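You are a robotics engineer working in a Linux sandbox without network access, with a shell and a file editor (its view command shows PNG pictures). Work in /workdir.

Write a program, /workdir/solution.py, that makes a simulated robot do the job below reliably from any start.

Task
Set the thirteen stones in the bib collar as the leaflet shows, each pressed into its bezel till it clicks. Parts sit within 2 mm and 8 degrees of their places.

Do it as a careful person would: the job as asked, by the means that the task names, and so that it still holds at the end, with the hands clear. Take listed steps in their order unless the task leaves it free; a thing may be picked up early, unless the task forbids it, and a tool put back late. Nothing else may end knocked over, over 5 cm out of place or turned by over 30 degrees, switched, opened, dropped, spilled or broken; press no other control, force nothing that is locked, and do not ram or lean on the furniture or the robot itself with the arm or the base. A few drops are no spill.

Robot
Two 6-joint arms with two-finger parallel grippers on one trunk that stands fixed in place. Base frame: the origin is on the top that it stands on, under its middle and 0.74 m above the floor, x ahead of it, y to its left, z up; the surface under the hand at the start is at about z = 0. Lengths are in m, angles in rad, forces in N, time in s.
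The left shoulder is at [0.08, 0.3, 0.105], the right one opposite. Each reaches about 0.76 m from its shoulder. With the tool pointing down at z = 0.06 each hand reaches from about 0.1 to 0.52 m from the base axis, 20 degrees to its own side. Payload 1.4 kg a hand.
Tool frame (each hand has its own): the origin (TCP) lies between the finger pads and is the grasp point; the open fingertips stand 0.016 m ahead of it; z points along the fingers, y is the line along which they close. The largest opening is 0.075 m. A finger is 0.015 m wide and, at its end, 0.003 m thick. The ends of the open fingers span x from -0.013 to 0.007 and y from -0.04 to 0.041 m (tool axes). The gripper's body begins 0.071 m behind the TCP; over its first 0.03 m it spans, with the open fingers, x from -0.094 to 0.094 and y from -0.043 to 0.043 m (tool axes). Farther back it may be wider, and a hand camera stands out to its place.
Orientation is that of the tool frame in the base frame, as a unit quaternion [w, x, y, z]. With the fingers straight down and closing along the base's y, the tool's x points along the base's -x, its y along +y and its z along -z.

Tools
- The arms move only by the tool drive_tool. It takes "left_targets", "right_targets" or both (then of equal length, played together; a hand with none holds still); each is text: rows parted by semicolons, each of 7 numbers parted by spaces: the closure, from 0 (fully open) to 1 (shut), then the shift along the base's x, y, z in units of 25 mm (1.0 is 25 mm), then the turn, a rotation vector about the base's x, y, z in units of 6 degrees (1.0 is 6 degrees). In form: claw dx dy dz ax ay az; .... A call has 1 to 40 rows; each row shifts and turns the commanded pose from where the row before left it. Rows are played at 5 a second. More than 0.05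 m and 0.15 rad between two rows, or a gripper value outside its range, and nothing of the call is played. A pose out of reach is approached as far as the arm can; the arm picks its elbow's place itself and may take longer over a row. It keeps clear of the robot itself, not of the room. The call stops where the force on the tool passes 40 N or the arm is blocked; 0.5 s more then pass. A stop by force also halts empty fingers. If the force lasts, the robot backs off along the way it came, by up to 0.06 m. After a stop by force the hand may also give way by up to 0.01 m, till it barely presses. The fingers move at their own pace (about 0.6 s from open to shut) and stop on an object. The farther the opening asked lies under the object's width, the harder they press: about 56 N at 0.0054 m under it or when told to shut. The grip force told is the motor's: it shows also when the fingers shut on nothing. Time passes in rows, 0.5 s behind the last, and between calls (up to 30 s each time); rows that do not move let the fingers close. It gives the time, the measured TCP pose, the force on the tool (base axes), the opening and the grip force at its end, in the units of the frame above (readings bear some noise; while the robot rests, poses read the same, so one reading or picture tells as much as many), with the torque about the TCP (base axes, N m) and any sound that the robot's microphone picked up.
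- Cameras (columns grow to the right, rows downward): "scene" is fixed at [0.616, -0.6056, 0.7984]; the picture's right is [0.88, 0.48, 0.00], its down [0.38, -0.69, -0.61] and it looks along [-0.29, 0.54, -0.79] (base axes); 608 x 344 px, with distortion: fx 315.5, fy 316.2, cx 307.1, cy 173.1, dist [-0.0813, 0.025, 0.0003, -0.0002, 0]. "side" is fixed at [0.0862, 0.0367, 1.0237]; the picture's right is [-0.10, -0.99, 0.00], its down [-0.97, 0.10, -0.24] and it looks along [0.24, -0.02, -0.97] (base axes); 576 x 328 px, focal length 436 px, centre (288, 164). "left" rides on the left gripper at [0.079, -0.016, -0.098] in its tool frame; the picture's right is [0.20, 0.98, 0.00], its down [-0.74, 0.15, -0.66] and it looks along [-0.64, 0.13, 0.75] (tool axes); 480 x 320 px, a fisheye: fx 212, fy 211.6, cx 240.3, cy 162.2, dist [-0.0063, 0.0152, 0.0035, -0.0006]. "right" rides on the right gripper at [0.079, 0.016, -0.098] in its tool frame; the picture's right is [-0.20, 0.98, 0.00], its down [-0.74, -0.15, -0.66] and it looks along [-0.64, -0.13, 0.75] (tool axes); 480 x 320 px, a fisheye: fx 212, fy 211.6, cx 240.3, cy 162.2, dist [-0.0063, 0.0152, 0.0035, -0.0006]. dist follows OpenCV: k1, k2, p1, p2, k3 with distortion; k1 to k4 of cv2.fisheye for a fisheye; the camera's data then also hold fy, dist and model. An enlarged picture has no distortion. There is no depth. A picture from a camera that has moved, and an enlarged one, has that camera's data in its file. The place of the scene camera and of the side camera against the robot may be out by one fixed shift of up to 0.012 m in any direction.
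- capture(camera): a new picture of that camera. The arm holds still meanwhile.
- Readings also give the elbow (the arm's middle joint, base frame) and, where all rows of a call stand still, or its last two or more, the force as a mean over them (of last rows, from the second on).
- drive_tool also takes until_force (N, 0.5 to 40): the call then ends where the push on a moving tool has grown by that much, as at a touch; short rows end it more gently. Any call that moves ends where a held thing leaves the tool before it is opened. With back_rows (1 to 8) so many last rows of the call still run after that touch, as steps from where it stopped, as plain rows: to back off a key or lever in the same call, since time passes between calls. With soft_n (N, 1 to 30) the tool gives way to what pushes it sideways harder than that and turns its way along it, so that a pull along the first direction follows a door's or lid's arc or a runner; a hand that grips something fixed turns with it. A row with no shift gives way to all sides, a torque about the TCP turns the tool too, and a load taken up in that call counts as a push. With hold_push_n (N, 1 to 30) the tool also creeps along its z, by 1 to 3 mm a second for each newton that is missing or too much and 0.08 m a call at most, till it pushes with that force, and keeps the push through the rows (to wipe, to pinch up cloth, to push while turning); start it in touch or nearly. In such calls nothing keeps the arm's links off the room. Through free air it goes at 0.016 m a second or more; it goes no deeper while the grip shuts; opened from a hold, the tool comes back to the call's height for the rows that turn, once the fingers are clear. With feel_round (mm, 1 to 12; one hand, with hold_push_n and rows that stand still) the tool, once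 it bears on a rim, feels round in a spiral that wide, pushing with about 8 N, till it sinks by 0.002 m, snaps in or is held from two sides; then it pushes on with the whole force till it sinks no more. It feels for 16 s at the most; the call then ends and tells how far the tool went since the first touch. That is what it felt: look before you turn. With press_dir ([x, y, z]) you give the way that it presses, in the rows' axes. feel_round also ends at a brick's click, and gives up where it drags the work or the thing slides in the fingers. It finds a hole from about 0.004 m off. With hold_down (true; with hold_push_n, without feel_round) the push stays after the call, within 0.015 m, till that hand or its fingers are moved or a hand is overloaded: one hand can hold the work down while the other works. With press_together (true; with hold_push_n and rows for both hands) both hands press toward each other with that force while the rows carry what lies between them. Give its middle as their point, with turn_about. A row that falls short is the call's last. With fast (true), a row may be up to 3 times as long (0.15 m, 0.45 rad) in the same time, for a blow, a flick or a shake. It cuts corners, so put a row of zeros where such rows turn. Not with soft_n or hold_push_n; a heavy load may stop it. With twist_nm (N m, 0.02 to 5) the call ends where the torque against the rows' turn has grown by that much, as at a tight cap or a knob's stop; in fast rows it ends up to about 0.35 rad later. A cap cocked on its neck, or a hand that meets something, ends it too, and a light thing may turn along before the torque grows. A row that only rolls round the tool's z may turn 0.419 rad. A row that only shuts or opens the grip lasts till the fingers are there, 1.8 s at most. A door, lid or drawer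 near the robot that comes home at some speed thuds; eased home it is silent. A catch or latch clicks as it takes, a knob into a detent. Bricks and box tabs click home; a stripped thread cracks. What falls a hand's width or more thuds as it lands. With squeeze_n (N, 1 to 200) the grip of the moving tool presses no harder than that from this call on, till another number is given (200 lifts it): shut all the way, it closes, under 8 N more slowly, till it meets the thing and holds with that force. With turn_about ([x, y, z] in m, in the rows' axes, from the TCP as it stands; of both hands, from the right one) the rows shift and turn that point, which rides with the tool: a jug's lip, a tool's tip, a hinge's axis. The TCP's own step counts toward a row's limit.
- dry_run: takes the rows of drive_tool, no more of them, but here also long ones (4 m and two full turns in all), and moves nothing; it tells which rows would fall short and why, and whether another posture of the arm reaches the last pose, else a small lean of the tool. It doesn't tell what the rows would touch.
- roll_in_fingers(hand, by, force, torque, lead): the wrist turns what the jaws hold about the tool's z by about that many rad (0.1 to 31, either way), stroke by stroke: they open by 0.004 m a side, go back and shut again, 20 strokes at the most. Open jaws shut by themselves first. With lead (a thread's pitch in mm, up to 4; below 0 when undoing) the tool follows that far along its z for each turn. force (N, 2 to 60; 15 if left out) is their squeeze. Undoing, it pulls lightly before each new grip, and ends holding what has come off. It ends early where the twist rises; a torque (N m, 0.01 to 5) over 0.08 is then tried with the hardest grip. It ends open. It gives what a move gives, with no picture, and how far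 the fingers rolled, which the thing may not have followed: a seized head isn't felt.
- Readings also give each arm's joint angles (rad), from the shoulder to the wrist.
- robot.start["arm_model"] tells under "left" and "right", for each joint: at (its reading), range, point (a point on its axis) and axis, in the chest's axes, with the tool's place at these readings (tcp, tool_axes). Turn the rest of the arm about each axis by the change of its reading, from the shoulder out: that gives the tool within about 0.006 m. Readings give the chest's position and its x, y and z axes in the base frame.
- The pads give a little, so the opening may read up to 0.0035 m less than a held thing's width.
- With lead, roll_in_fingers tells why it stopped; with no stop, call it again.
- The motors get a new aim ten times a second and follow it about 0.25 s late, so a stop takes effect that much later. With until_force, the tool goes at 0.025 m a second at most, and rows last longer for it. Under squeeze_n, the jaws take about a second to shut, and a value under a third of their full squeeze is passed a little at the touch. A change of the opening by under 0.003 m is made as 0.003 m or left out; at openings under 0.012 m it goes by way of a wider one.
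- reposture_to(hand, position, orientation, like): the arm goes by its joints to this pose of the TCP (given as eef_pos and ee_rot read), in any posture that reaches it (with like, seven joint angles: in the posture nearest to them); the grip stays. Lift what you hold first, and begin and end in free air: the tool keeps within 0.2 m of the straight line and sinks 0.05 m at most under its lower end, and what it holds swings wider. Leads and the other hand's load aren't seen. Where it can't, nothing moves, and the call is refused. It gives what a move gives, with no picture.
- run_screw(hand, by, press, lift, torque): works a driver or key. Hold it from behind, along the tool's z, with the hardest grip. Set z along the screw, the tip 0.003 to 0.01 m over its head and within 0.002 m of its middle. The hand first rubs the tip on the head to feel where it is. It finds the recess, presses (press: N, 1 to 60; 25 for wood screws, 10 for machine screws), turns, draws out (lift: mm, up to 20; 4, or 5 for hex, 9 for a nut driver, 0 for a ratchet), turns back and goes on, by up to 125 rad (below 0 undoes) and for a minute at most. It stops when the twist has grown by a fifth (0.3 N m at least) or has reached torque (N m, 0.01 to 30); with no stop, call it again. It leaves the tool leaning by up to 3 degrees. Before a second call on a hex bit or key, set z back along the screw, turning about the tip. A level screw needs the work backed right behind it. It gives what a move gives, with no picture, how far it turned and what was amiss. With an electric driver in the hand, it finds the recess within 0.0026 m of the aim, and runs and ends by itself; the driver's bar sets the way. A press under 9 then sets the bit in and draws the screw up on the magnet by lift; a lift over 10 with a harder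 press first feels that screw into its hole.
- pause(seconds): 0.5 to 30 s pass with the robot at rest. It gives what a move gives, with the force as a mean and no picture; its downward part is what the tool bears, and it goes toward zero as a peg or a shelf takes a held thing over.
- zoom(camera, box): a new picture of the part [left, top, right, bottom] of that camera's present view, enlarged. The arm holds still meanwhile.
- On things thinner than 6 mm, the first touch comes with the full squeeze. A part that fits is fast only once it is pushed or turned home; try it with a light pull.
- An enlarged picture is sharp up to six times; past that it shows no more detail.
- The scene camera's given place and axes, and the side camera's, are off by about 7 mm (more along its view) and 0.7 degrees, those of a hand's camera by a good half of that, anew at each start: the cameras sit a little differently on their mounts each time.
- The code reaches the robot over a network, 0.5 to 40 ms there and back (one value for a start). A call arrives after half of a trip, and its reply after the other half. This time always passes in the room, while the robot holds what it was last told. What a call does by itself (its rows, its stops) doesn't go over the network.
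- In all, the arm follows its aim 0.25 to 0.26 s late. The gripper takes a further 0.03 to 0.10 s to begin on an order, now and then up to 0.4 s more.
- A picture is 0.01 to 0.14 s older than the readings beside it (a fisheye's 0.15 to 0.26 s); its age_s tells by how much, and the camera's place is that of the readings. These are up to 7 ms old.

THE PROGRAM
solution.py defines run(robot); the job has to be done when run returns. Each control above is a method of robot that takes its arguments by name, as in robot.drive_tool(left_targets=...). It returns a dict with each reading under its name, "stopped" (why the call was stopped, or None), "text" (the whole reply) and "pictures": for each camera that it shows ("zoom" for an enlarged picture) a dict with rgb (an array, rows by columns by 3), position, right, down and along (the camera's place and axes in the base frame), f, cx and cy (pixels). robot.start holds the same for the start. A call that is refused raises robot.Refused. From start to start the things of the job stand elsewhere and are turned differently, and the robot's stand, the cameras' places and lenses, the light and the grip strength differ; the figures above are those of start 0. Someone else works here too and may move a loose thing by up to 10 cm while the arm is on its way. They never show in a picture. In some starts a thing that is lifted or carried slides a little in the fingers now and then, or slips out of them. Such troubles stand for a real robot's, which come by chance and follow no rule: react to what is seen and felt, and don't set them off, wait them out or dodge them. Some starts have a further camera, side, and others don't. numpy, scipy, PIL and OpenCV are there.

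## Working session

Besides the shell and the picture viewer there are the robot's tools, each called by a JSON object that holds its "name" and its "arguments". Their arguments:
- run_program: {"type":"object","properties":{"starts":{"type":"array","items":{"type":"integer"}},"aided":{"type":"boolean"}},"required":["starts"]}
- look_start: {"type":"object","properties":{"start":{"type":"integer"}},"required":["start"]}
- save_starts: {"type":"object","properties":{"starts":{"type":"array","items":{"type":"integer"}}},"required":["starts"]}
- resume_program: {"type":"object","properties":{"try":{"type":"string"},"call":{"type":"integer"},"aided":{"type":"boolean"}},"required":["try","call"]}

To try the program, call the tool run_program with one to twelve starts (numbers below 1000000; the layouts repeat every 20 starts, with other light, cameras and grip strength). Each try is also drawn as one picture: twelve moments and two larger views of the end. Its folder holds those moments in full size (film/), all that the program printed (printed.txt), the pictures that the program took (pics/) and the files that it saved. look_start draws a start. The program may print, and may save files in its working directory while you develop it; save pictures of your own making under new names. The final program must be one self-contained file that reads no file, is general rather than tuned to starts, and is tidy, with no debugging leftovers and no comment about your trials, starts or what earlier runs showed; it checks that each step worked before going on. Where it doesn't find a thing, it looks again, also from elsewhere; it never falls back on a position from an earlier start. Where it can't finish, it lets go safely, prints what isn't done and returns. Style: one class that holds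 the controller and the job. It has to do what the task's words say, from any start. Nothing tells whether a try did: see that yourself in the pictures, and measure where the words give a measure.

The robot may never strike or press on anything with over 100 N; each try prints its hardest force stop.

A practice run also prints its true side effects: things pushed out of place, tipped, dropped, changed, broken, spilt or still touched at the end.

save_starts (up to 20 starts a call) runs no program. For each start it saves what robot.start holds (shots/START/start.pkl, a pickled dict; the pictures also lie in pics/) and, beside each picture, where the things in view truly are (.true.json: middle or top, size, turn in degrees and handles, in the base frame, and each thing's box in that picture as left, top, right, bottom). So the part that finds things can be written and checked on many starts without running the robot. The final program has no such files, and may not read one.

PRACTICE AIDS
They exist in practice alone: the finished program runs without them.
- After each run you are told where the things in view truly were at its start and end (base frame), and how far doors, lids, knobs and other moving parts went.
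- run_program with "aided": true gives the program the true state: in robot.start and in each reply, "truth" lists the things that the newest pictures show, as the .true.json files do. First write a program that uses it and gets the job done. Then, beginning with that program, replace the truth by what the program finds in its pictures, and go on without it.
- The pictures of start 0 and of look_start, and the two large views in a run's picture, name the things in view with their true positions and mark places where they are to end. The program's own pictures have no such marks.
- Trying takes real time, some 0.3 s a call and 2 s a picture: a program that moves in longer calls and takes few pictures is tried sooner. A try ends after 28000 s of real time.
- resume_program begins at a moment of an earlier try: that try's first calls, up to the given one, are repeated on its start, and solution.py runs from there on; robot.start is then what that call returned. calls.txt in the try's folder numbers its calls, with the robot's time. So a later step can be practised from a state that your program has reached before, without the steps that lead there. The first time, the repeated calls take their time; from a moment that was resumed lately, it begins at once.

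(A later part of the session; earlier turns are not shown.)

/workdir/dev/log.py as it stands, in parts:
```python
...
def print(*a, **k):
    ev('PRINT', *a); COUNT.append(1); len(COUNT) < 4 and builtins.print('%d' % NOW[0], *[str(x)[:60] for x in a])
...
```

```bash
cd /workdir; cat src/80_job.py src/90_run.py; cat runs/034_start53/printed.txt
```

```text
    # ------------------------------------------------------------ handling a stone

    def track(self, arm, stone, height_slack, reach):
        """Bring a lying stone's pose up to date from where the hand is now."""
        lean = 0.002 if abs(stone.pose[2, 2]) > 0.999 else 0.03
        slack = np.diag([4 * MM, 4 * MM, height_slack, lean, lean, 0.06])
        found, support = track_stone(self.close_look(arm, stone), stone.shape, stone.pose, slack, reach)
        if support < 0.45:
            raise Setback("the %s stone is not where it was" % stone.colour)
        stone.pose = found

    def shun_nothing(self):
        for arm in self.arms:
            arm.shunned = []

    def pick(self, grasp):
        arm, stone, opening = grasp.arm, grasp.stone, grasp.width + 2 * PLAY
        height = stone.pose[2, 3]
        self.travel(arm, grasp.postures[0], opening)
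        self.track(arm, stone, 1.5 * MM, 12 * MM)
        arm.shunned.append(grasp.postures[1])
        if grasp.level:
            stone.pose[2, 3] = height
            raised = self.touch_down(arm, nudged(stone.pose @ inv(grasp.hold), -grasp.room * UP))
            if raised > 6 * MM:
                raise Setback("the %s fingers came down on something" % arm.side)
            stone.pose[2, 3] += raised
        else:
            self.lower(arm, nudged(stone.pose @ inv(grasp.hold), 5 * MM * UP))
        self.track(arm, stone, 0.15 * MM if grasp.level else 1.5 * MM, 6 * MM)
        if not grasp.level:
            stone.pose[2, 3] = max(stone.pose[2, 3], height)
        self.settle(arm, stone.pose @ inv(grasp.hold), MM * np.array([1.5, 2.2, 1.1]))
        offset = pos_of(inv(self.tool(arm)) @ stone.pose - grasp.hold)
        self.drive(arm, np.tile(arm.aim, (5, 1)), np.linspace(opening, 0, 6)[1:])
        if not -4.5 * MM < arm.width - grasp.width < 2 * MM:
            raise Setback("the %s fingers did not get the %s stone" % (arm.side, stone.colour))
        self.shun_nothing()
        self.regrips += not grasp.seating and tilt_of(stone.pose) < 3 * DEG
        grasp.hold, arm.held = nudged(grasp.hold, offset * [1, 0, 1]), grasp
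        self.forget(stone)
        self.rise(arm)

    def choose_stone(self, b):
        """A stone that lies in the bezel's way, or else the likeliest one of its colour."""
        self.search(5, [b.colour])
        if self.collar_doubted:
            self.review_collar()
        in_way = [s for s in self.loose if s.score - s.doubt > SURE and self.floor(pos_of(s.pose), 4 * MM) == BEZEL_Z
                  and (s.colour == b.colour or norm(pos_of(s.pose) - self.seat_of(b)) < 0.04)]
        likely = [s for s in self.loose if s.colour == b.colour and s.score - s.doubt > 0.3]
        stones = in_way or self.sure_stones(b.colour) or likely
        if not stones:
            raise Setback("no %s stone is in sight" % b.colour)
        return max(stones, key=lambda s: min(s.score, 1.55) - s.doubt + 0.05 * pos_of(inv(self.collar) @ s.pose)[1])

    def fetch(self, b):
        """Take the stone to be moved next for a bezel; gives the arm that holds it."""
        stone = self.choose_stone(b)
        grasp = self.best_grasp(stone, b, self.inspect(stone, b))
        self.pick(grasp)
        return grasp.arm

    def check_hold(self, arm):
        """See how the stone sits in the fingers now."""
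        grasp, tool = arm.held, self.tool(arm)
        stone = grasp.stone
        stone.pose = tool @ grasp.hold
        spin = 0.1 if stone.shape in ("oval", "drop") else 0.005
        slack = np.kron(np.eye(2), rot_of(tool)) @ np.diag([2 * MM, 0.15 * MM, 0.5 * MM, 0.005, 0.01, spin])
        found, support = track_stone(self.close_look(arm, stone), stone.shape, stone.pose, slack, 3 * MM)
        if support > 0.4:
            grasp.hold = inv(self.tool(arm)) @ found

    def sight_collar(self, arm):
        """Where the collar lies as this arm has it now; None if too little of it shows."""
        target = 0.5 * (placed(self.collar, BIB_MIDDLE[None])[0] + pos_of(self.tool(arm)) * LEVEL + BEZEL_Z * UP)
        view = self.look(arm, target, 0.075)
        if arm.held:
            view = without(view, [placed(self.tool(arm) @ arm.held.hold, 1.15 * BODIES[arm.held.stone.shape])])
        for rough, slack in ((False, (4 * MM, 0.02)), (True, (0.03, 0.07))):
            camera = self.camera_over_collar(view, np.repeat(slack, 3), rough)
            if camera is not None:
                seen = view.pose @ inv(camera)
                flat = turn_about("z", yaw_of(seen))
                self.collar = pose(flat, (placed(seen, BIB_MIDDLE[None])[0] - flat @ BIB_MIDDLE) * LEVEL)
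                return seen
        return None

    def locate_collar(self, arm):
        """Sight the collar, from higher up if need be."""
        for _ in range(3):
            seen = self.sight_collar(arm)
            if seen is not None:
                return seen
            self.rise(arm)
        self.collar_lost = True
        raise Setback("the bezels do not show as expected")

    def review_collar(self):
        """See whether the collar has been moved, lest a stone that is set be taken for a loose one."""
        middle = placed(self.collar, BIB_MIDDLE[None])[0]
        for arm in sorted(self.arms, key=lambda arm: strain(arm, middle)):
            postures, tools = self.vantages(arm, middle, [(0.04, 0, 0.085)], range(-20, 31, 10), 0.045)
            if self.go_to_best(arm, postures, np.abs(postures[:, 5]) + 3 * tools[:, 2, 2], FULL_OPENING):
                self.locate_collar(arm)
                break
        self.collar_doubted = False
        self.loose = [s for s in self.loose if not self.is_set(s.colour, pos_of(s.pose), UP)]

    def insert(self, arm, b, spin):
        """Lower the held stone lightly into its bezel by sight; gives where the collar lies."""
        in_collar, correction = pose(pos=np.r_[b.at, UNCLICKED_Z]) @ spin, np.zeros(3)
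        self.check_hold(arm)
        seen = self.locate_collar(arm)
        goal = seen @ in_collar @ inv(arm.held.hold)
        if norm(pos_of(goal - self.tool(arm))[:2]) > 8 * MM:
            self.lower(arm, nudged(goal, HOVER * UP))
            seen = self.locate_collar(arm)
        for dodge in MM * np.array([0, 0, 1.5, -1.5, 0]):
            goal = seen @ in_collar @ inv(arm.held.hold)
            self.lower(arm, nudged(goal, correction + dodge * goal[:3, 0] * LEVEL - 3 * MM * UP), free=False)
            closer = self.sight_collar(arm)
            seen = seen if closer is None else closer
            miss = pos_of(seen @ in_collar @ inv(arm.held.hold) - self.tool(arm))
            if -miss[2] + 0.4 * norm(miss[:2]) < 2.2 * MM:
                break
            if -miss[2] > 6 * MM:
                arm.held.seating = False
                self.add_stone(b.colour, self.seat_of(b), 2.0)
                raise Setback("something is in the way at the %s bezel" % b.colour)
            correction += 0.4 * (miss + dodge * goal[:3, 0]) * LEVEL
            self.check_hold(arm)
        return seen

    def press_home(self, arm, b, collar):
        """Press on the stone in a bezel with the fingertips, a little apart so that they straddle its top."""
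        top = placed(collar, np.r_[b.at, UNCLICKED_Z + STONE_HEIGHT / 2][None])[0]
        rot = rot_of(self.tool(arm))
        self.press(arm, pose(rot, top - rot @ [0.5 * MM, 0, TIP_Z]), 4.5 * MM)

    def seat(self, arm, b, spin):
        collar = self.insert(arm, b, spin)
        self.add_stone(b.colour, self.seat_of(b), 2.0)
        self.let_go(arm, arm.held.width + 5 * MM)
        for attempt in range(2):
            if not self.clicked(b):
                self.press_home(arm, b, self.locate_collar(arm) if attempt else collar)

    def clicked(self, b):
        """Whether one stone more has snapped than are entered as set; if so it is this bezel's."""
        if self.clicks > len(self.filled):
            self.filled.add(b.key)
            self.loose = [s for s in self.loose if norm((pos_of(s.pose) - self.seat_of(b))[:2]) > 0.012]
        return b.key in self.filled

    def put_down(self, arm, goal):
        grasp = arm.held
        self.scan(arm, pos_of(goal @ grasp.hold), 0.04)
        if self.ground(pos_of(goal @ grasp.hold), 0.012) > MAT_Z:
            raise Setback("another stone lies on the chosen spot")
        if self.touch_down(arm, goal) > 6 * MM:
            arm.shunned.append(arm.joints)
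            raise Setback("something lies on the chosen spot")
        self.add_stone(grasp.stone.colour, pos_of(self.tool(arm) @ grasp.hold), 2.0)
        self.let_go(arm, grasp.width + 2 * PLAY)

    def deliver(self, arm, b):
        """Set the held stone if this grip allows it, or else put it down in a better way."""
        for seating in ((True, False) if arm.held.seating else (False,)):
            postures, costs, ends = (self.seatings if seating else self.releases)(arm.held, b)
            best = self.cheapest(arm, postures, costs)
            if best is not None:
                self.travel(arm, postures[best, 0])
                return self.seat(arm, b, ends[best]) if seating else self.put_down(arm, ends[best])
        self.put_down(arm, nudged(self.tool(arm), -HOVER * UP))

    # ------------------------------------------------------------ the job

    def recover(self):
        """After a setback: account for a stone that fell, and get the hands up and under control."""
        for arm in self.arms:
            if arm.held and arm.width < EMPTY_WIDTH:
                under = pos_of(self.tool(arm) @ arm.held.hold) * LEVEL + (MAT_Z + STONE_HEIGHT / 2) * UP
                self.add_stone(arm.held.stone.colour, under, 1.6)
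                arm.held = None
            way_back, arm.way_back = arm.way_back, []
            if way_back:
                self.drive(arm, np.array(way_back))
            if self.headroom(self.tool(arm)) < 10 * MM:
                if arm.held or arm.width < EMPTY_WIDTH:
                    self.rise(arm)
                else:
                    self.let_go(arm, arm.width + 6 * MM * (arm.opening == 0))
            if arm.snags > 2:
                arm.snags = 0
                self.take_up_command(arm, nudged(arm.reading, 0.06 * UP))
                self.take_up_command(arm, chain(arm, self.rest_posture(arm))[0])
            if not arm.in_step:
                self.take_up_command(arm)
        if self.collar_lost:
            self.collar_lost, self.collar_doubted = False, True
            self.find_collar()

    def persist(self, step, tries):
        """Do a step, beginning it anew after each setback; tells whether it went through."""
        for _ in range(tries):
            try:
                self.recover()
                step()
                return True
            except (Setback, self.robot.Refused, ValueError, IndexError, cv2.error) as setback:
                print("trying again:", setback)
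        return False

    def holder(self):
        return next((arm for arm in self.arms if arm.held), None)

    def fill(self, b):
        """Bring a stone to a bezel, in as many grips as it takes, taking stock anew if that drags on."""
        self.shun_nothing()
        self.regrips = 0
        for attempt in range(1, 33):
            self.persist(lambda: self.clicked(b) or self.deliver(self.holder() or self.fetch(b), b), 1)
            if self.clicked(b):
                return
            if attempt % 11 == 0:
                self.persist(lambda: self.lay_aside(b), 3)
                self.persist(self.survey, 2)
        self.persist(lambda: self.lay_aside(b), 3)

    def lay_aside(self, b):
        arm = self.holder()
        if arm:
            arm.held.seating = False
            self.deliver(arm, b)

    def stand_clear(self):
        for arm in self.arms:
            self.park(arm)

    def run(self):
        if self.persist(self.prepare, 4):
            self.persist(self.survey, 3)
            for step in LEAFLET_STEPS:
                for b in step:
                    self.fill(b)
                if any(b.key not in self.filled for b in step):
                    break
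        self.persist(self.stand_clear, 4)
        missing = ["%s %s" % (b.colour, b.shape) for b in BEZELS if b.key not in self.filled]
        print("not set: " + ", ".join(missing) if missing else "all thirteen stones clicked home")


def run(robot):
    StoneSetter(robot).run()
trying again: what looked like a blue stone has not its shape
trying again: the blue stone is not where it was
trying again: stopped in row 28 (left hand): the arm was blocked (arm near the other arm); the commanded pose is now the measured one
trying again: stopped in row 20 (right hand): the arm was blocked (arm near the robot's body); the commanded pose is now the measured one
trying again: no hand can get a view of the purple stone
trying again: no hand can get a view of the purple stone
trying again: no hand can get a view of the purple stone
trying again: no hand can get a view of the purple stone
trying again: no hand can get a view of the purple stone
trying again: no hand can get a view of the purple stone
trying again: the right arm fell short
trying again: no hand can get a view of the purple stone
trying again: no hand can get a view of the purple stone
trying again: no hand can get a view of the purple stone
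trying again: no hand can get a view of the purple stone
trying again: no hand can get a view of the purple stone
trying again: no hand can get a view of the purple stone
trying again: no hand can get a view of the purple stone
trying again: no purple stone is in sight
trying again: no purple stone is in sight
trying again: no purple stone is in sight
trying again: no purple stone is in sight
trying again: no purple stone is in sight
trying again: no purple stone is in sight
trying again: no hand can get a view of the purple stone
trying again: no hand can get a view of the purple stone
trying again: no hand can get a view of the purple stone
trying again: no hand can get a view of the purple stone
trying again: no hand can get a view of the purple stone
trying again: no purple stone is in sight
trying again: no purple stone is in sight
trying again: no purple stone is in sight
trying again: no purple stone is in sight
trying again: no purple stone is in sight
not set: purple hexagon
```

```bash
cd /workdir; ls runs/034_start53 | head -20; ls runs/034_start53/pics | wc -l; ls runs/034_start53/film; wc runs/034_start53/calls.txt; head -c 1500 runs/034_start53/calls.txt; grep -n -i "blocked\|stopp" runs/034_start53/calls.txt | head; cat dev/log.py; cat dev/build.py
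```

```text
calls.txt
film
film.png
pics
printed.txt
solution.py
606
00_0s.png
01_54s.png
02_98s.png
03_168s.png
04_266s.png
05_414s.png
06_568s.png
07_780s.png
08_965s.png
09_1188s.png
10_1387s.png
11_1686s.png
 1223  4892 25743 runs/034_start53/calls.txt
1 1.3 s reposture_to
2 2.0 s reposture_to
3 4.2 s drive_tool
4 6.5 s drive_tool
5 6.5 s zoom
6 8.7 s drive_tool
7 8.7 s zoom
8 10.8 s drive_tool
9 10.8 s zoom
10 14.0 s drive_tool
11 15.3 s drive_tool
12 15.4 s zoom
13 17.5 s drive_tool
14 17.5 s zoom
15 19.7 s drive_tool
16 19.7 s zoom
17 22.7 s drive_tool
18 22.7 s capture
19 24.6 s drive_tool
20 24.7 s dry_run
21 28.6 s drive_tool
22 28.6 s zoom
23 28.8 s dry_run
24 34.9 s drive_tool
25 34.9 s zoom
26 35.0 s dry_run
27 43.5 s drive_tool
28 47.7 s drive_tool
29 47.7 s zoom
30 47.8 s dry_run
31 54.1 s drive_tool
32 54.1 s zoom
33 54.2 s dry_run
34 57.6 s drive_tool
35 57.6 s zoom
36 57.7 s dry_run
37 63.4 s drive_tool
38 63.5 s zoom
39 63.6 s dry_run
40 68.7 s drive_tool
41 68.7 s zoom
42 74.2 s drive_tool
43 74.2 s dry_run
44 77.1 s drive_tool
45 77.1 s zoom
46 77.3 s dry_run
47 83.8 s drive_tool
48 83.8 s zoom
49 83.9 s dry_run
50 92.5 s drive_tool
51 98.0 s drive_tool
52 98.0 s zoom
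53 98.1 s dry_run
54 106.7 s drive_tool
55 108.0 s drive_tool
56 108.0 s zoom
57 108.1 s dry_run
58 114.2 s drive_tool
59 114.2 s zoom
60 114.3 s dry_run
61 117.7 s drive_tool
62 117.7 s zoom
63 117.8 s dry_run
64 123.1 s drive_tool
65 123.1 s zoom
66 123.2 s dry_run
67 131.8 s drive_tool
68 133.9 s drive_tool
69 133.9 s zoom
70 137.3 s drive_tool
71 137.4 s dry_run
72 139.9 s drive_tool
73 139.9 s zoom
74 142.5 s drive_tool
75 142.6 s dry_run
76 147.9 s drive_tool
77 147.9 s zoom
78 153.3 s drive_tool
79 153.3 s dry_run
80 155.7 s drive_tool


import pickle, time, sys, traceback, builtins
np.set_printoptions(precision=1, suppress=True, linewidth=200)
def true_collar(T):
    t = [t for t in T if t['name'] == 'bib collar'][0]; A = turn_about('z', (t['yaw'] + 90) * DEG)
    return pose(A, np.array(t['centre']) * [1, 1, 0] + A @ [.0486, 0, 0])
NOW = [0, 0]; COUNT = []
def ev(*a):
    with open('events.txt', 'a') as f: builtins.print('%d %.0f' % tuple(NOW), *a, file=f)
def print(*a, **k):
    ev('PRINT', *a); COUNT.append(1); len(COUNT) < 4 and builtins.print('%d' % NOW[0], *[str(x)[:60] for x in a])
class Spy:
    def __init__(s, robot): s.r = robot; s.start = robot.start; s.Refused = robot.Refused; s.last = robot.start; s.n = {}
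    def __getattr__(s, k):
        f = getattr(s.r, k)
        def g(**kw):
            s.last = f(**kw); s.n[k] = s.n.get(k, 0) + 1; NOW[1] = s.last.get('clock', NOW[1]); NOW[0] += 1
            if s.last.get('heard'): ev('heard', k, s.last['heard'], s.last.get('left_force'), s.last.get('right_force'))
            if k != 'dry_run' and (s.last.get('stopped') or ' short' in s.last['text']):
                ev('   !', k, s.last.get('stopped'), [str(v)[-200:][:160] if k != 'dry_run' else str(v).split(': ')[1][:45] for kk, v in s.last.items() if 'short' in kk or 'reach' in kk])
            return s.last
        return g
U = np.array([1e3] * 3 + [57.3] * 3)
class Logged(StoneSetter):
    def __init__(s, robot): s.tag = ''; s.truth = None; super().__init__(Spy(robot))
    def picture(s, arm, target, radius):
        v = super().picture(arm, target, radius); s.truth = s.robot.last.get('truth')
        f = sys._getframe(1); names = []
        while f and len(names) < 8: names.append(f.f_code.co_name); f = f.f_back
        e = dict(h=arm.side, tag=s.tag, by=names, view=Record(**{**vars(v), 'rgb': cv2.imencode('.jpg', v.rgb.astype(np.uint8)[..., ::-1], [1, 97, cv2.IMWRITE_JPEG_SAMPLING_FACTOR, cv2.IMWRITE_JPEG_SAMPLING_FACTOR_444])[1]}), tool=s.tool(arm), joints=arm.joints, width=arm.width,
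                 truth=s.truth, target=target, collar=s.collar, board=s.board, filled=set(s.filled), clock=NOW[1], call=NOW[0], stone=getattr(s, 'cur', None),
                 hold=arm.held and arm.held.hold, held=arm.held and arm.held.stone.colour)
        with open('log.pkl', 'ab') as fh: pickle.dump(e, fh)
        return v
    def save(s):
        with open('state.pkl', 'ab') as fh: pickle.dump((NOW[0], {k: v for k, v in vars(s).items() if k not in ('robot', 'tiles')}), fh)
    def near(s, colour, P):
        S = [t for t in s.truth or [] if t['name'].startswith(colour + ' ') and 'stone' in t['name']]
        return min(S, key=lambda t: norm(np.array(t['centre']) - P)) if S else None
    def rel(s, colour, T):
        t = s.near(colour, pos_of(T))
        if not t: return ''
        sh = SHAPES[colour]; per = 360 / SYMMETRY[sh]; mid = placed(T, np.array([[.00355 * (sh == 'drop'), 0, 0]]))[0]
        return 'err %s yaw %.0f truetilt %s' % ((mid - t['centre']) * 1e3, 0 if sh == 'round' else (np.degrees(yaw_of(T)) - t['yaw'] - 90 + per / 2) % per - per / 2, t['tilt'])
    def close_look(s, arm, stone):
        s.cur = Record(colour=stone.colour, shape=stone.shape, pose=stone.pose.copy()); return super().close_look(arm, stone)
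    def fill(s, b):
        s.b = b; s.tag = '%s %s' % (b.key, b.colour); ev('=====', s.tag); s.save(); super().fill(b)
    def survey(s):
        ev('calibrated', [(len(a.sightings), round(calibrate(a).max(), 1)) for a in s.arms]); super().survey(); ev('survey', [(x.colour[:2], round(float(x.score), 1)) for x in s.loose if x.score > 1.1], len(s.loose))
    def inspect(s, stone, b):
        LAST.clear()
        try: arm = super().inspect(stone, b)
        finally: ev(' inspect', pos_of(stone.pose) * 1e3, 'tilt %.0f' % np.degrees(tilt_of(stone.pose)), 'worth', LAST, s.rel(stone.colour, stone.pose))
        return arm
    def pick(s, g):
        ev(' pick', g.arm.side, 'seating' if g.seating else 'deep', 'tilt %.0f' % np.degrees(np.arcsin(-g.tool[2, 0])), 'w %.1f' % (g.width * 1e3), 'level', g.level, 'cost %.2f' % g.cost, np.degrees(g.postures[1]).round()); LAST.clear(); h = g.hold.copy()
        try: super().pick(g)
        finally: ev('  picked', 'w %.1f' % (g.arm.width * 1e3), 'sup', LAST, 'off', pos_of(g.hold - h) * 1e3)
    def passable(s, arm, postures, margin=10 * MM):
        r = super().passable(arm, postures, margin)
        if r and margin < 9 * MM: ev('   margin', margin, arm.side, np.degrees(postures[-1]).round())
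        return r
    def settle(s, arm, goal, *a):
        n = NOW[0]
        try: super().settle(arm, goal, *a)
        finally: ev('   settle', NOW[0] - n, gap(s.tool(arm), goal) * U)
    def follow(s, arm, path, opening=None, free=True):
        q = arm.joints.copy(); super().follow(arm, path, opening, free)
        with open('moves.pkl', 'ab') as fh: pickle.dump(dict(h=arm.side, by=sys._getframe(1).f_code.co_name, by2=sys._getframe(2).f_code.co_name, q0=q, path=path, q=arm.joints, aim=arm.aim, free=free, obs=gap(arm.reading, arm.command), J=chain(arm, arm.joints)[1], lag=arm.lag, call=NOW[0]), fh)
    def touch_down(s, arm, expected):
        n = NOW[0]; r = super().touch_down(arm, expected); ev('   touch', NOW[0] - n, '%.1f' % (r * 1e3), gap(expected, s.tool(arm)) * U, s.robot.last[arm.side + '_force']); return r
    def check_hold(s, arm):
        h = arm.held.hold; LAST.clear(); super().check_hold(arm); ev('  hold', gap(h, arm.held.hold) * U, LAST, 'w %.1f' % (arm.width * 1e3))
    def sight_collar(s, arm):
        LAST.clear(); old = s.collar
        C = super().sight_collar(arm)
        if C is None: ev('  collar failed', LAST); return C
        x = ''
        if arm.held and s.truth and any(t['name'] == 'bib collar' for t in s.truth): x = s.rel(arm.held.stone.colour, true_collar(s.truth) @ inv(C) @ s.tool(arm) @ arm.held.hold)
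        if arm.held and getattr(s, 'b', None) is not None: x = 'miss %s ' % (1e3 * (pos_of(inv(C) @ s.tool(arm) @ arm.held.hold) - np.r_[s.b.at, UNCLICKED_Z])) + x
        ev('  collar', LAST, gap(old @ pose(pos=BIB_MIDDLE), C @ pose(pos=BIB_MIDDLE)) * U, x); return C
    def press(s, arm, goal, o):
        n = NOW[0]; c = s.clicks
        try: super().press(arm, goal, o)
        finally: ev('  press', s.clicks > c, NOW[0] - n)
    def rise(s, arm, *a):
        if sys._getframe(1).f_code.co_name == 'press': ev('   pressed at', (pos_of(inv(s.collar) @ s.tool(arm) @ pose(pos=[.0005, 0, TIP_Z])) - np.r_[s.b.at, .027]) * 1e3, s.robot.last[arm.side + '_force'])
        super().rise(arm, *a)
    def put_down(s, arm, goal):
        ev(' put', arm.side, pos_of(goal) * 1e3, 'tool %.0f stone %.0f' % (np.degrees(np.arcsin(-goal[2, 0])), np.degrees(tilt_of(goal @ arm.held.hold)))); super().put_down(arm, goal)
LAST = []
def spy(name, k):
    f = globals()[name]
    def g(*a, **kw):
        r = f(*a, **kw); LAST.append(round(float(r[k]), 2)); return r
    globals()[name] = g
spy('fit_stone', 0); spy('track_stone', 1); spy('fine_collar_fit', 1)
def run(robot):
    j = Logged(robot); t0 = time.time()
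    try: j.run()
    except Exception: traceback.print_exc(file=sys.stdout); ev(traceback.format_exc())
    builtins.print('set', len(j.filled), 'clock %.0f real %.0f' % (NOW[1], time.time() - t0), 'prints', len(COUNT))
import glob,sys
parts=sorted(glob.glob('/workdir/src/[1-8]*.py'))
tail=sys.argv[1:] or ['/workdir/src/90_run.py']
open('/workdir/solution.py','w').write(''.join(open(f).read() for f in parts+tail))
compile(open('/workdir/solution.py').read(),'solution.py','exec')
```

```bash
cd /workdir; cat dev/lib.py tmp/mv.py dev/res.py tmp/ev.sh; ls runs | tail -50
```

```text
import glob as _g, pickle, sys, time, json
_s=''.join(open(_f).read() for _f in sorted(_g.glob('/workdir/src/[1-8]*.py'))); open('/workdir/tmp/all.py','w').write(_s); exec(compile(_s,'/workdir/tmp/all.py','exec'))
np.set_printoptions(precision=3,suppress=True,linewidth=200)
def true_collar(T):
    t=[t for t in T if t['name']=='bib collar'][0]; A=turn_about('z',(t['yaw']+90)*DEG); return pose(A,np.array(t['centre'])*[1,1,0]+A@[.0486,0,0])
def start(s): return pickle.load(open(f'/workdir/shots/{s}/start.pkl','rb'))
def montage(ims,cols,size=None,fn='/workdir/tmp/m.png'):
    if size: ims=[cv2.resize(i,(size,size*i.shape[0]//i.shape[1]),interpolation=cv2.INTER_AREA) for i in ims]
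    ims=list(ims)
    while len(ims)%cols: ims.append(ims[0]*0)
    cv2.imwrite(fn,np.vstack([np.hstack(ims[i:i+cols]) for i in range(0,len(ims),cols)])[...,::-1])
def u8(v): return np.nan_to_num(v.rgb).astype(np.uint8).copy()
def poly(im,px,c,closed=True): cv2.polylines(im,[np.round(np.clip(px,-1e4,1e4)*16).astype(np.int32)],closed,c,1,cv2.LINE_AA,4)
def text(im,t,y=14,s=.5): cv2.putText(im,t,(3,y),0,s,(0,0,0),3); cv2.putText(im,t,(3,y),0,s,(255,255,0),1)
def load(d):
    L=[]
    with open(d+'/log.pkl','rb') as f:
        while True:
            try: L.append(pickle.load(f))
            except EOFError: return L
def fview(e):
    r=e['view'].rgb
    if r.ndim<3: r=cv2.imdecode(r,1)[...,::-1]
    return Record(**{**vars(e['view']),'rgb':r.astype(np.float32)})
def hview(e): return without(fview(e),[placed(e['tool'],x) for x in finger_cover(e['width'])])
exec(open('/workdir/dev/lib.py').read())
def moves(d):
    L=[]
    with open(d+'/moves.pkl','rb') as f:
        while True:
            try: L.append(pickle.load(f))
            except EOFError: return L
def state(d,call):
    j=StoneSetter.__new__(StoneSetter)
    with open(d+'/state.pkl','rb') as f:
        while True:
            n,st=pickle.load(f)
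            if n==call: break
    vars(j).update(st); return j
def restore(robot, path, call):
    j = Logged.__new__(Logged)
    with open('/workdir/runs/%s/state.pkl' % path, 'rb') as f:
        while True:
            n, st = pickle.load(f)
            if n == call: break
    vars(j).update(st); j.robot = Spy(robot); NOW[0] = call; j.tiles = j.tiles_round(pos_of(j.board))
    return j
#!/bin/bash
# ev.sh run from to
awk -v a=$2 -v b=$3 '$1>=a && $1<=b' runs/$1/events.txt | grep -v " touch \| settle \| hold \| collar \[\|pressed at\|heard drive_tool snap\|press True" | sed 's/trying again: //; s/  */ /g' | cut -c1-${4:-150}
029_start11
029_start12
029_start14
029_start16
029_start3
029_start7
030_start21
030_start22
030_start24
030_start25
030_start26
030_start28
030_start29
030_start33
030_start35
030_start37
030_start38
030_start39
031_start0
031_start15
031_start18
031_start19
031_start5
031_start8
032_start0
032_start11
032_start13
032_start15
032_start18
032_start19
032_start5
032_start8
033_start1
033_start10
033_start14
033_start2
033_start4
033_start6
034_start41
034_start42
034_start43
034_start44
034_start46
034_start50
034_start51
034_start52
034_start53
034_start54
034_start56
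034_start59
```

View /workdir/runs/034_start53/film.png

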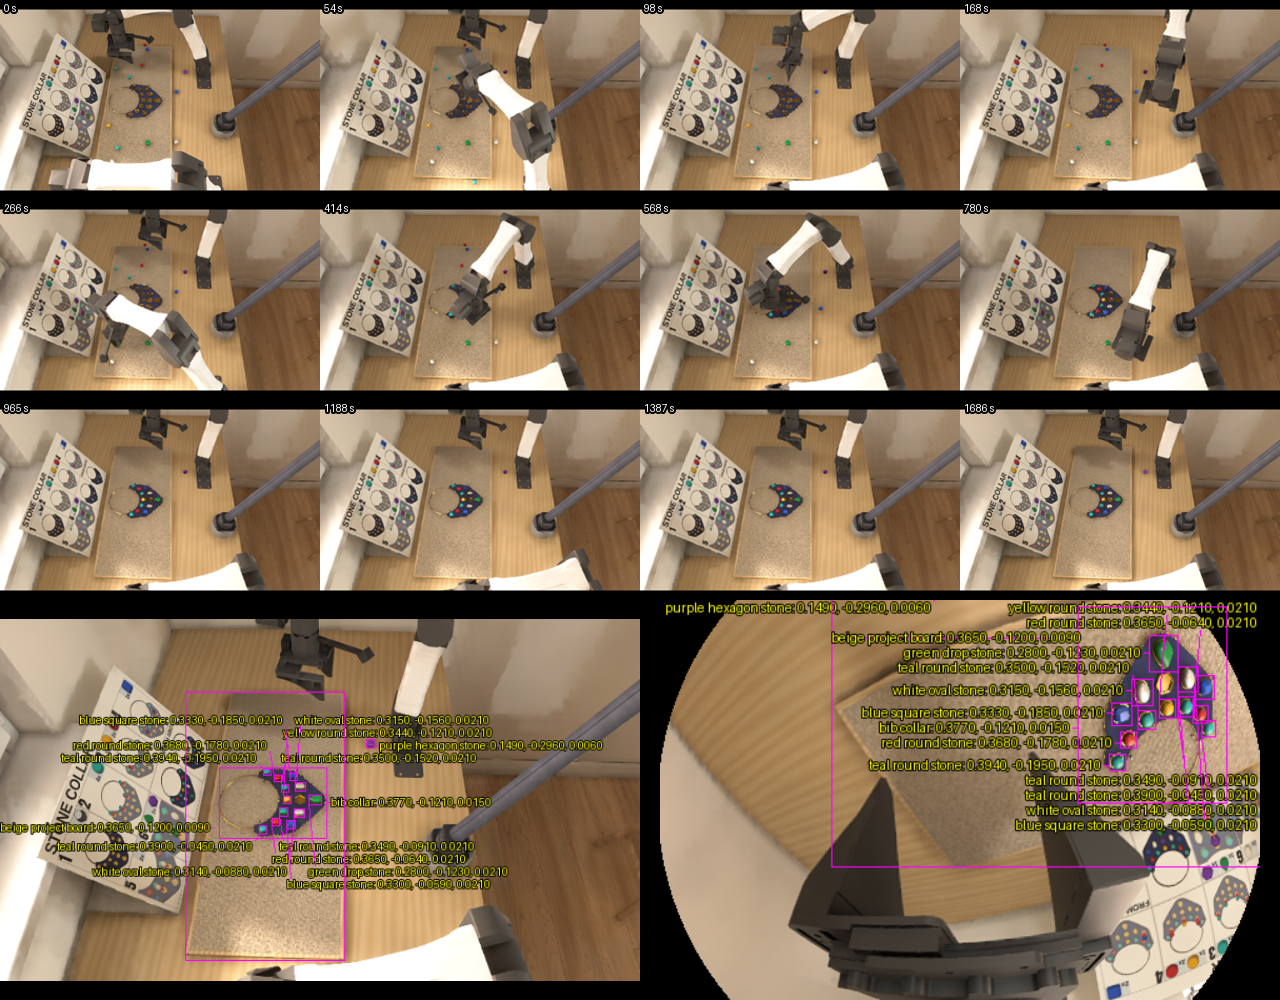

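```bash
cd /workdir; python3 - <<'E'
import itertools
L=[l.split() for l in open('runs/034_start53/calls.txt')]
ab={'drive_tool':'D','zoom':'z','dry_run':'?','reposture_to':'R','capture':'c'}
for i in range(0,len(L),60):
    print(L[i][0],L[i][1],''.join(ab[l[3]] for l in L[i:i+60]))
E
ls runs/034_start53/pics | tail -30; tmp/ev.sh 032_start13 0 9999 | tail -40; tmp/ev.sh 030_start33 0 9999 | tail -30
```

```text
1 1.3 RRDDzDzDzDDzDzDzDcD?Dz?Dz?DDz?Dz?Dz?Dz?DzD?Dz?Dz?DDz?DDz?Dz?
61 117.7 Dz?Dz?DDzD?DzD?DzD?Dz?Dz?DzD?Dz?Dz?DzD?DzD?Dz?DzD?DzD?DzD?Dz
121 207.8 z?Dz?DzDzDDD?DzzDzDDDDDD?Dzz?Dz?DzDzDDD?DzzDzDDDDDDD?Dzz?Dz?
181 301.5 DzDzDDD?DzzDzDDDDD?Dzz?Dz?DzDzDDD?DzzDzDDDDDD?Dzz?Dz?DzDzDDD
241 392.2 DD?DzDDD?Dzz?Dz?DzDzDDD?DzzDzDDDDD?Dzz?Dz?DzDzDDD?DzzDzDDDDD
301 470.3 ?Dzz?Dz?Dz?DzDzDDDD?DzzDzDDDDDD?Dzz?Dz?Dz?Dzz?Dz?DzDzDDD?Dzz
361 562.4 DzDDDDDD?DzD?DzD?Dz?Dzz?Dz?Dz?DzDzDDD?DzDDD?Dzz?Dz?DzD?DzDzD
421 665.1 DD?DzDDDD?Dzz?Dz?DzDzDDDDD?DzzDzDDDDDDD?Dzz?Dz?DzDzDDD?DzzDz
481 764.3 DDDDDD?Dzz?Dz?DzDzDDD?DzDDD?Dzz?Dz?DzDzDDD?DzzDzDDDDD?Dzz?Dz
541 854.4 ?DzDzDDDD?DzzDzDDDDDD??D??DDRD??????Dzz???DzD?????????????DD
601 932.5 R?DzD???????????????????????Dz?DzD?Dz?Dz?DzD???????DzD?Dz?Dz
661 977.1 ?DzD???????DzD?Dz?DzD?Dz?DzD?????????DDz?DzD?Dz??????DDR?DDz
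721 1047.1 ?Dz?Dz?Dz?DzD???????DzD?DzD?Dz?Dz???D???????DzD?DzD?Dz?Dz?Dz
781 1122.3 D?Dz?Dz?DzD?DzD?Dz?DzD?DzD?Dz??D???????????????Dz?DzD?Dz?Dz?
841 1181.5 ?D???????Dz?DzD?DzD?DzD?Dz??D????????DDz?DzD?Dz??D???????Dz?
901 1258.0 Dz?Dz?Dz?DzD?Dz?DzD?DzD?Dz?Dz?Dz?DzD?Dz?Dz?Dz?DzD?DzD?Dz?DzD
961 1335.5 ?DzD?DzD?DzD?DRDz?DRDz?DzD?DzD??Dz?Dz?Dz?DzD?DzD?Dz?Dz?DzD?D
1021 1431.3 z?Dz?DzD?DzD?Dz?DzD?DzD?Dz??D???????????????Dz?DzD?Dz?Dz??D?
1081 1491.6 ??????Dz?DzD?DzD?DzD?Dz??D????????DDz?DzD?Dz??D???????Dz?Dz?
1141 1566.4 Dz?Dz?DzD?Dz?DzD?DzD?Dz?Dz?Dz?DzD?Dz?Dz?Dz?DzD?DzD?Dz?DzD?Dz
1201 1652.2 D?DzD?DzD?DRDz?DRDz?DzD
940_zoom.json
940_zoom.png
944_zoom.json
944_zoom.png
957_zoom.json
957_zoom.png
960_zoom.json
960_zoom.png
963_zoom.json
963_zoom.png
966_zoom.json
966_zoom.png
969_zoom.json
969_zoom.png
973_zoom.json
973_zoom.png
976_zoom.json
976_zoom.png
980_zoom.json
980_zoom.png
984_zoom.json
984_zoom.png
987_zoom.json
987_zoom.png
990_zoom.json
990_zoom.png
993_zoom.json
993_zoom.png
997_zoom.json
997_zoom.png
655 1053 inspect [320.9 -83.1 26. ] tilt 0 worth [0.84, 0.85] err [ -2.1 -10.1 1. ] yaw 1 truetilt 0
656 1053 pick right deep tilt 0 w 16.0 level False cost 0.32 [36. 28. 90. 64. 89. 33.]
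664 1068 picked w 14.7 sup [0.94, 0.88] off [-0.1 0. 0.8]
666 1072 put right [ 339.9 -269. 31.6] tool 0 stone 0
677 1083 inspect [ 338.3 -267.8 18. ] tilt 0 worth [0.94] err [-2.7 -8.8 0. ] yaw 1 truetilt 0
678 1083 pick right seating tilt 0 w 16.0 level True cost 0.00 [ 7. 17. 106. 58. 90. 6.]
685 1095 picked w 14.7 sup [0.86, 0.83] off [-0.3 0. 0.6]
696 1109 ===== (113, -34) blue
703 1117 inspect [ 340.9 -440.7 18. ] tilt 0 worth [0.93] err [-3.1 -8.7 0. ] yaw 0 truetilt 0
704 1117 pick right seating tilt 0 w 16.0 level True cost 0.02 [-20. 22. 100. 60. 91. -30.]
711 1130 picked w 14.7 sup [0.89, 0.79] off [-0.3 0. 0.9]
722 1144 ===== (116, 17) white
730 1154 inspect [443.9 154.7 18. ] tilt 0 worth [0.85] err [-1.1 -6.3 0. ] yaw -1 truetilt 0
731 1154 pick left seating tilt 6 w 16.0 level True cost 0.56 [ 20. 38. 74. 64. 85. -27.]
740 1172 picked w 14.4 sup [0.88, 0.8] off [ 0.2 0. -1.1]
751 1186 ===== (116, -17) white
760 1200 inspect [195.8 58.7 6. ] tilt 0 worth [0.82] err [-1.2 -8.3 0. ] yaw -0 truetilt 0
761 1200 pick right deep tilt 0 w 23.0 level True cost 0.64 [ 75. 30. 90. 61. 89. -86.]
768 1216 picked w 21.3 sup [0.86, 0.8] off [0.5 0. 1. ]
770 1220 put right [249.5 -58. 31.6] tool 0 stone 0
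781 1232 inspect [248.2 -58.1 18. ] tilt 0 worth [0.81] err [-0.8 -8.1 0. ] yaw -1 truetilt 0
782 1232 pick right seating tilt 0 w 16.0 level True cost 0.04 [ 46. 20. 102. 59. 89. 45.]
789 1251 picked w 14.7 sup [0.81, 0.82] off [0. 0. 1.1]
800 1264 ===== (149.4, 0) green
807 1275 inspect [315.7 70.7 18. ] tilt 0 worth [0.8] err [ 0.6 -8.5 0. ] yaw -1 truetilt 0
808 1275 pick right seating tilt 0 w 20.6 level True cost 0.33 [ 61. 45. 62. 74. 89. -90.]
817 1296 picked w 19.2 sup [0.74, 0.75] off [0. 0. 0.4]
828 1315 ===== (112, 0) purple
834 1324 ! drive_tool stopped in row 29 (left hand): the arm was blocked (arm near the other arm); the commanded pose is now the measured one []
834 1324 inspect [ 143.2 -305.7 6. ] tilt 0 worth [] err [-5.8 -9.7 0. ] yaw -29 truetilt 0
834 1324 PRINT stopped in row 29 (left hand): the arm was blocked (arm near the other arm); the commanded pose is now the measured one
845 1336 inspect [ 144.1 -305.1 6. ] tilt 0 worth [0.89] err [-4.9 -9.1 0. ] yaw -0 truetilt 0
1025 1336 margin 0.002 right [ -8. -28. 150. 60. 90. 23.]
1031 1336 pick right deep tilt -24 w 22.4 level True cost 1.42 [-16. 1. 139. 65. 84. 14.]
1041 1371 picked w 20.7 sup [0.75, 0.82] off [ 0.1 0. -0.9]
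1043 1375 put right [ 342.5 -274.2 31.6] tool -24 stone 0
1054 1387 inspect [ 341.8 -268.2 18. ] tilt 0 worth [0.87] err [-2.2 -9.2 0. ] yaw -0 truetilt 0
1055 1387 pick right seating tilt 0 w 19.4 level True cost 0.01 [ 11. 18. 106. 58. 90. -19.]
1064 1405 picked w 18.0 sup [0.9, 0.76] off [ 0.2 0. -0.3]
1077 1422 PRINT all thirteen stones clicked home
408 648 ===== 7 blue
416 657 inspect [ 344.9 -444.5 18. ] tilt 0 worth [0.93] err [ 0.9 -12.5 0. ] yaw 0 truetilt 0
417 657 pick right seating tilt 0 w 16.0 level True cost 0.02 [-20. 22. 100. 60. 90. -30.]
424 670 picked w 14.7 sup [0.85, 0.67] off [-0.3 0. 0.7]
435 684 ===== 10 white
444 695 inspect [446.5 151.9 18. ] tilt 0 worth [0.87] err [ 1.5 -9.1 0. ] yaw -1 truetilt 0
445 695 pick left seating tilt 6 w 16.0 level True cost 0.56 [ 20. 38. 74. 64. 85. -28.]
452 708 picked w 14.7 sup [0.84, 0.81] off [-1.2 0. -0.5]
463 722 ===== 9 white
471 735 inspect [198. 56.7 6. ] tilt 0 worth [0.91] err [ 1. -10.3 0. ] yaw 0 truetilt 0
472 735 pick right deep tilt 0 w 23.0 level True cost 0.64 [ 75. 31. 89. 61. 89. -86.]
479 750 picked w 21.3 sup [0.89, 0.82] off [-0.6 0. 0.6]
481 755 put right [252.5 -62.1 31.2] tool 0 stone 0
492 766 inspect [251.6 -61.8 18. ] tilt 0 worth [0.86] err [ 0.6 -10.8 0. ] yaw 0 truetilt 0
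493 766 pick right seating tilt 0 w 16.0 level True cost 0.04 [ 46. 20. 102. 59. 89. 47.]
500 785 picked w 14.4 sup [0.82, 0.82] off [0.4 0. 0.3]
511 798 ===== 11 green
520 809 inspect [316.7 66.8 18. ] tilt 0 worth [0.75] err [ 1.7 -12.4 0. ] yaw -2 truetilt 0
521 809 pick left seating tilt 0 w 20.5 level True cost 0.11 [37. 28. 91. 62. 88. 20.]
529 825 picked w 19.2 sup [0.71, 0.73] off [-0.6 0. 0.6]
540 844 ===== 12 purple
551 858 inspect [ 146.9 -308.4 6. ] tilt 0 worth [0.87] err [ -2.1 -12.4 0. ] yaw -0 truetilt 0
734 873 margin 0.002 right [ -8. -29. 150. 60. 90. 23.]
742 873 pick right deep tilt -24 w 22.4 level True cost 1.42 [-16. 1. 139. 65. 84. 14.]
749 887 picked w 20.7 sup [0.88, 0.9] off [-0.5 0. -1. ]
751 890 put right [ 345.2 -276.7 31.8] tool -24 stone 0
762 903 inspect [ 344.3 -274.3 18. ] tilt 0 worth [0.9] err [ 1.3 -12.3 0. ] yaw 0 truetilt 0
763 903 pick right seating tilt 0 w 19.4 level True cost 0.01 [ 11. 17. 106. 58. 90. -20.]
770 915 picked w 18.0 sup [0.88, 0.67] off [-0. 0. 0.3]
783 933 PRINT all thirteen stones clicked home
```

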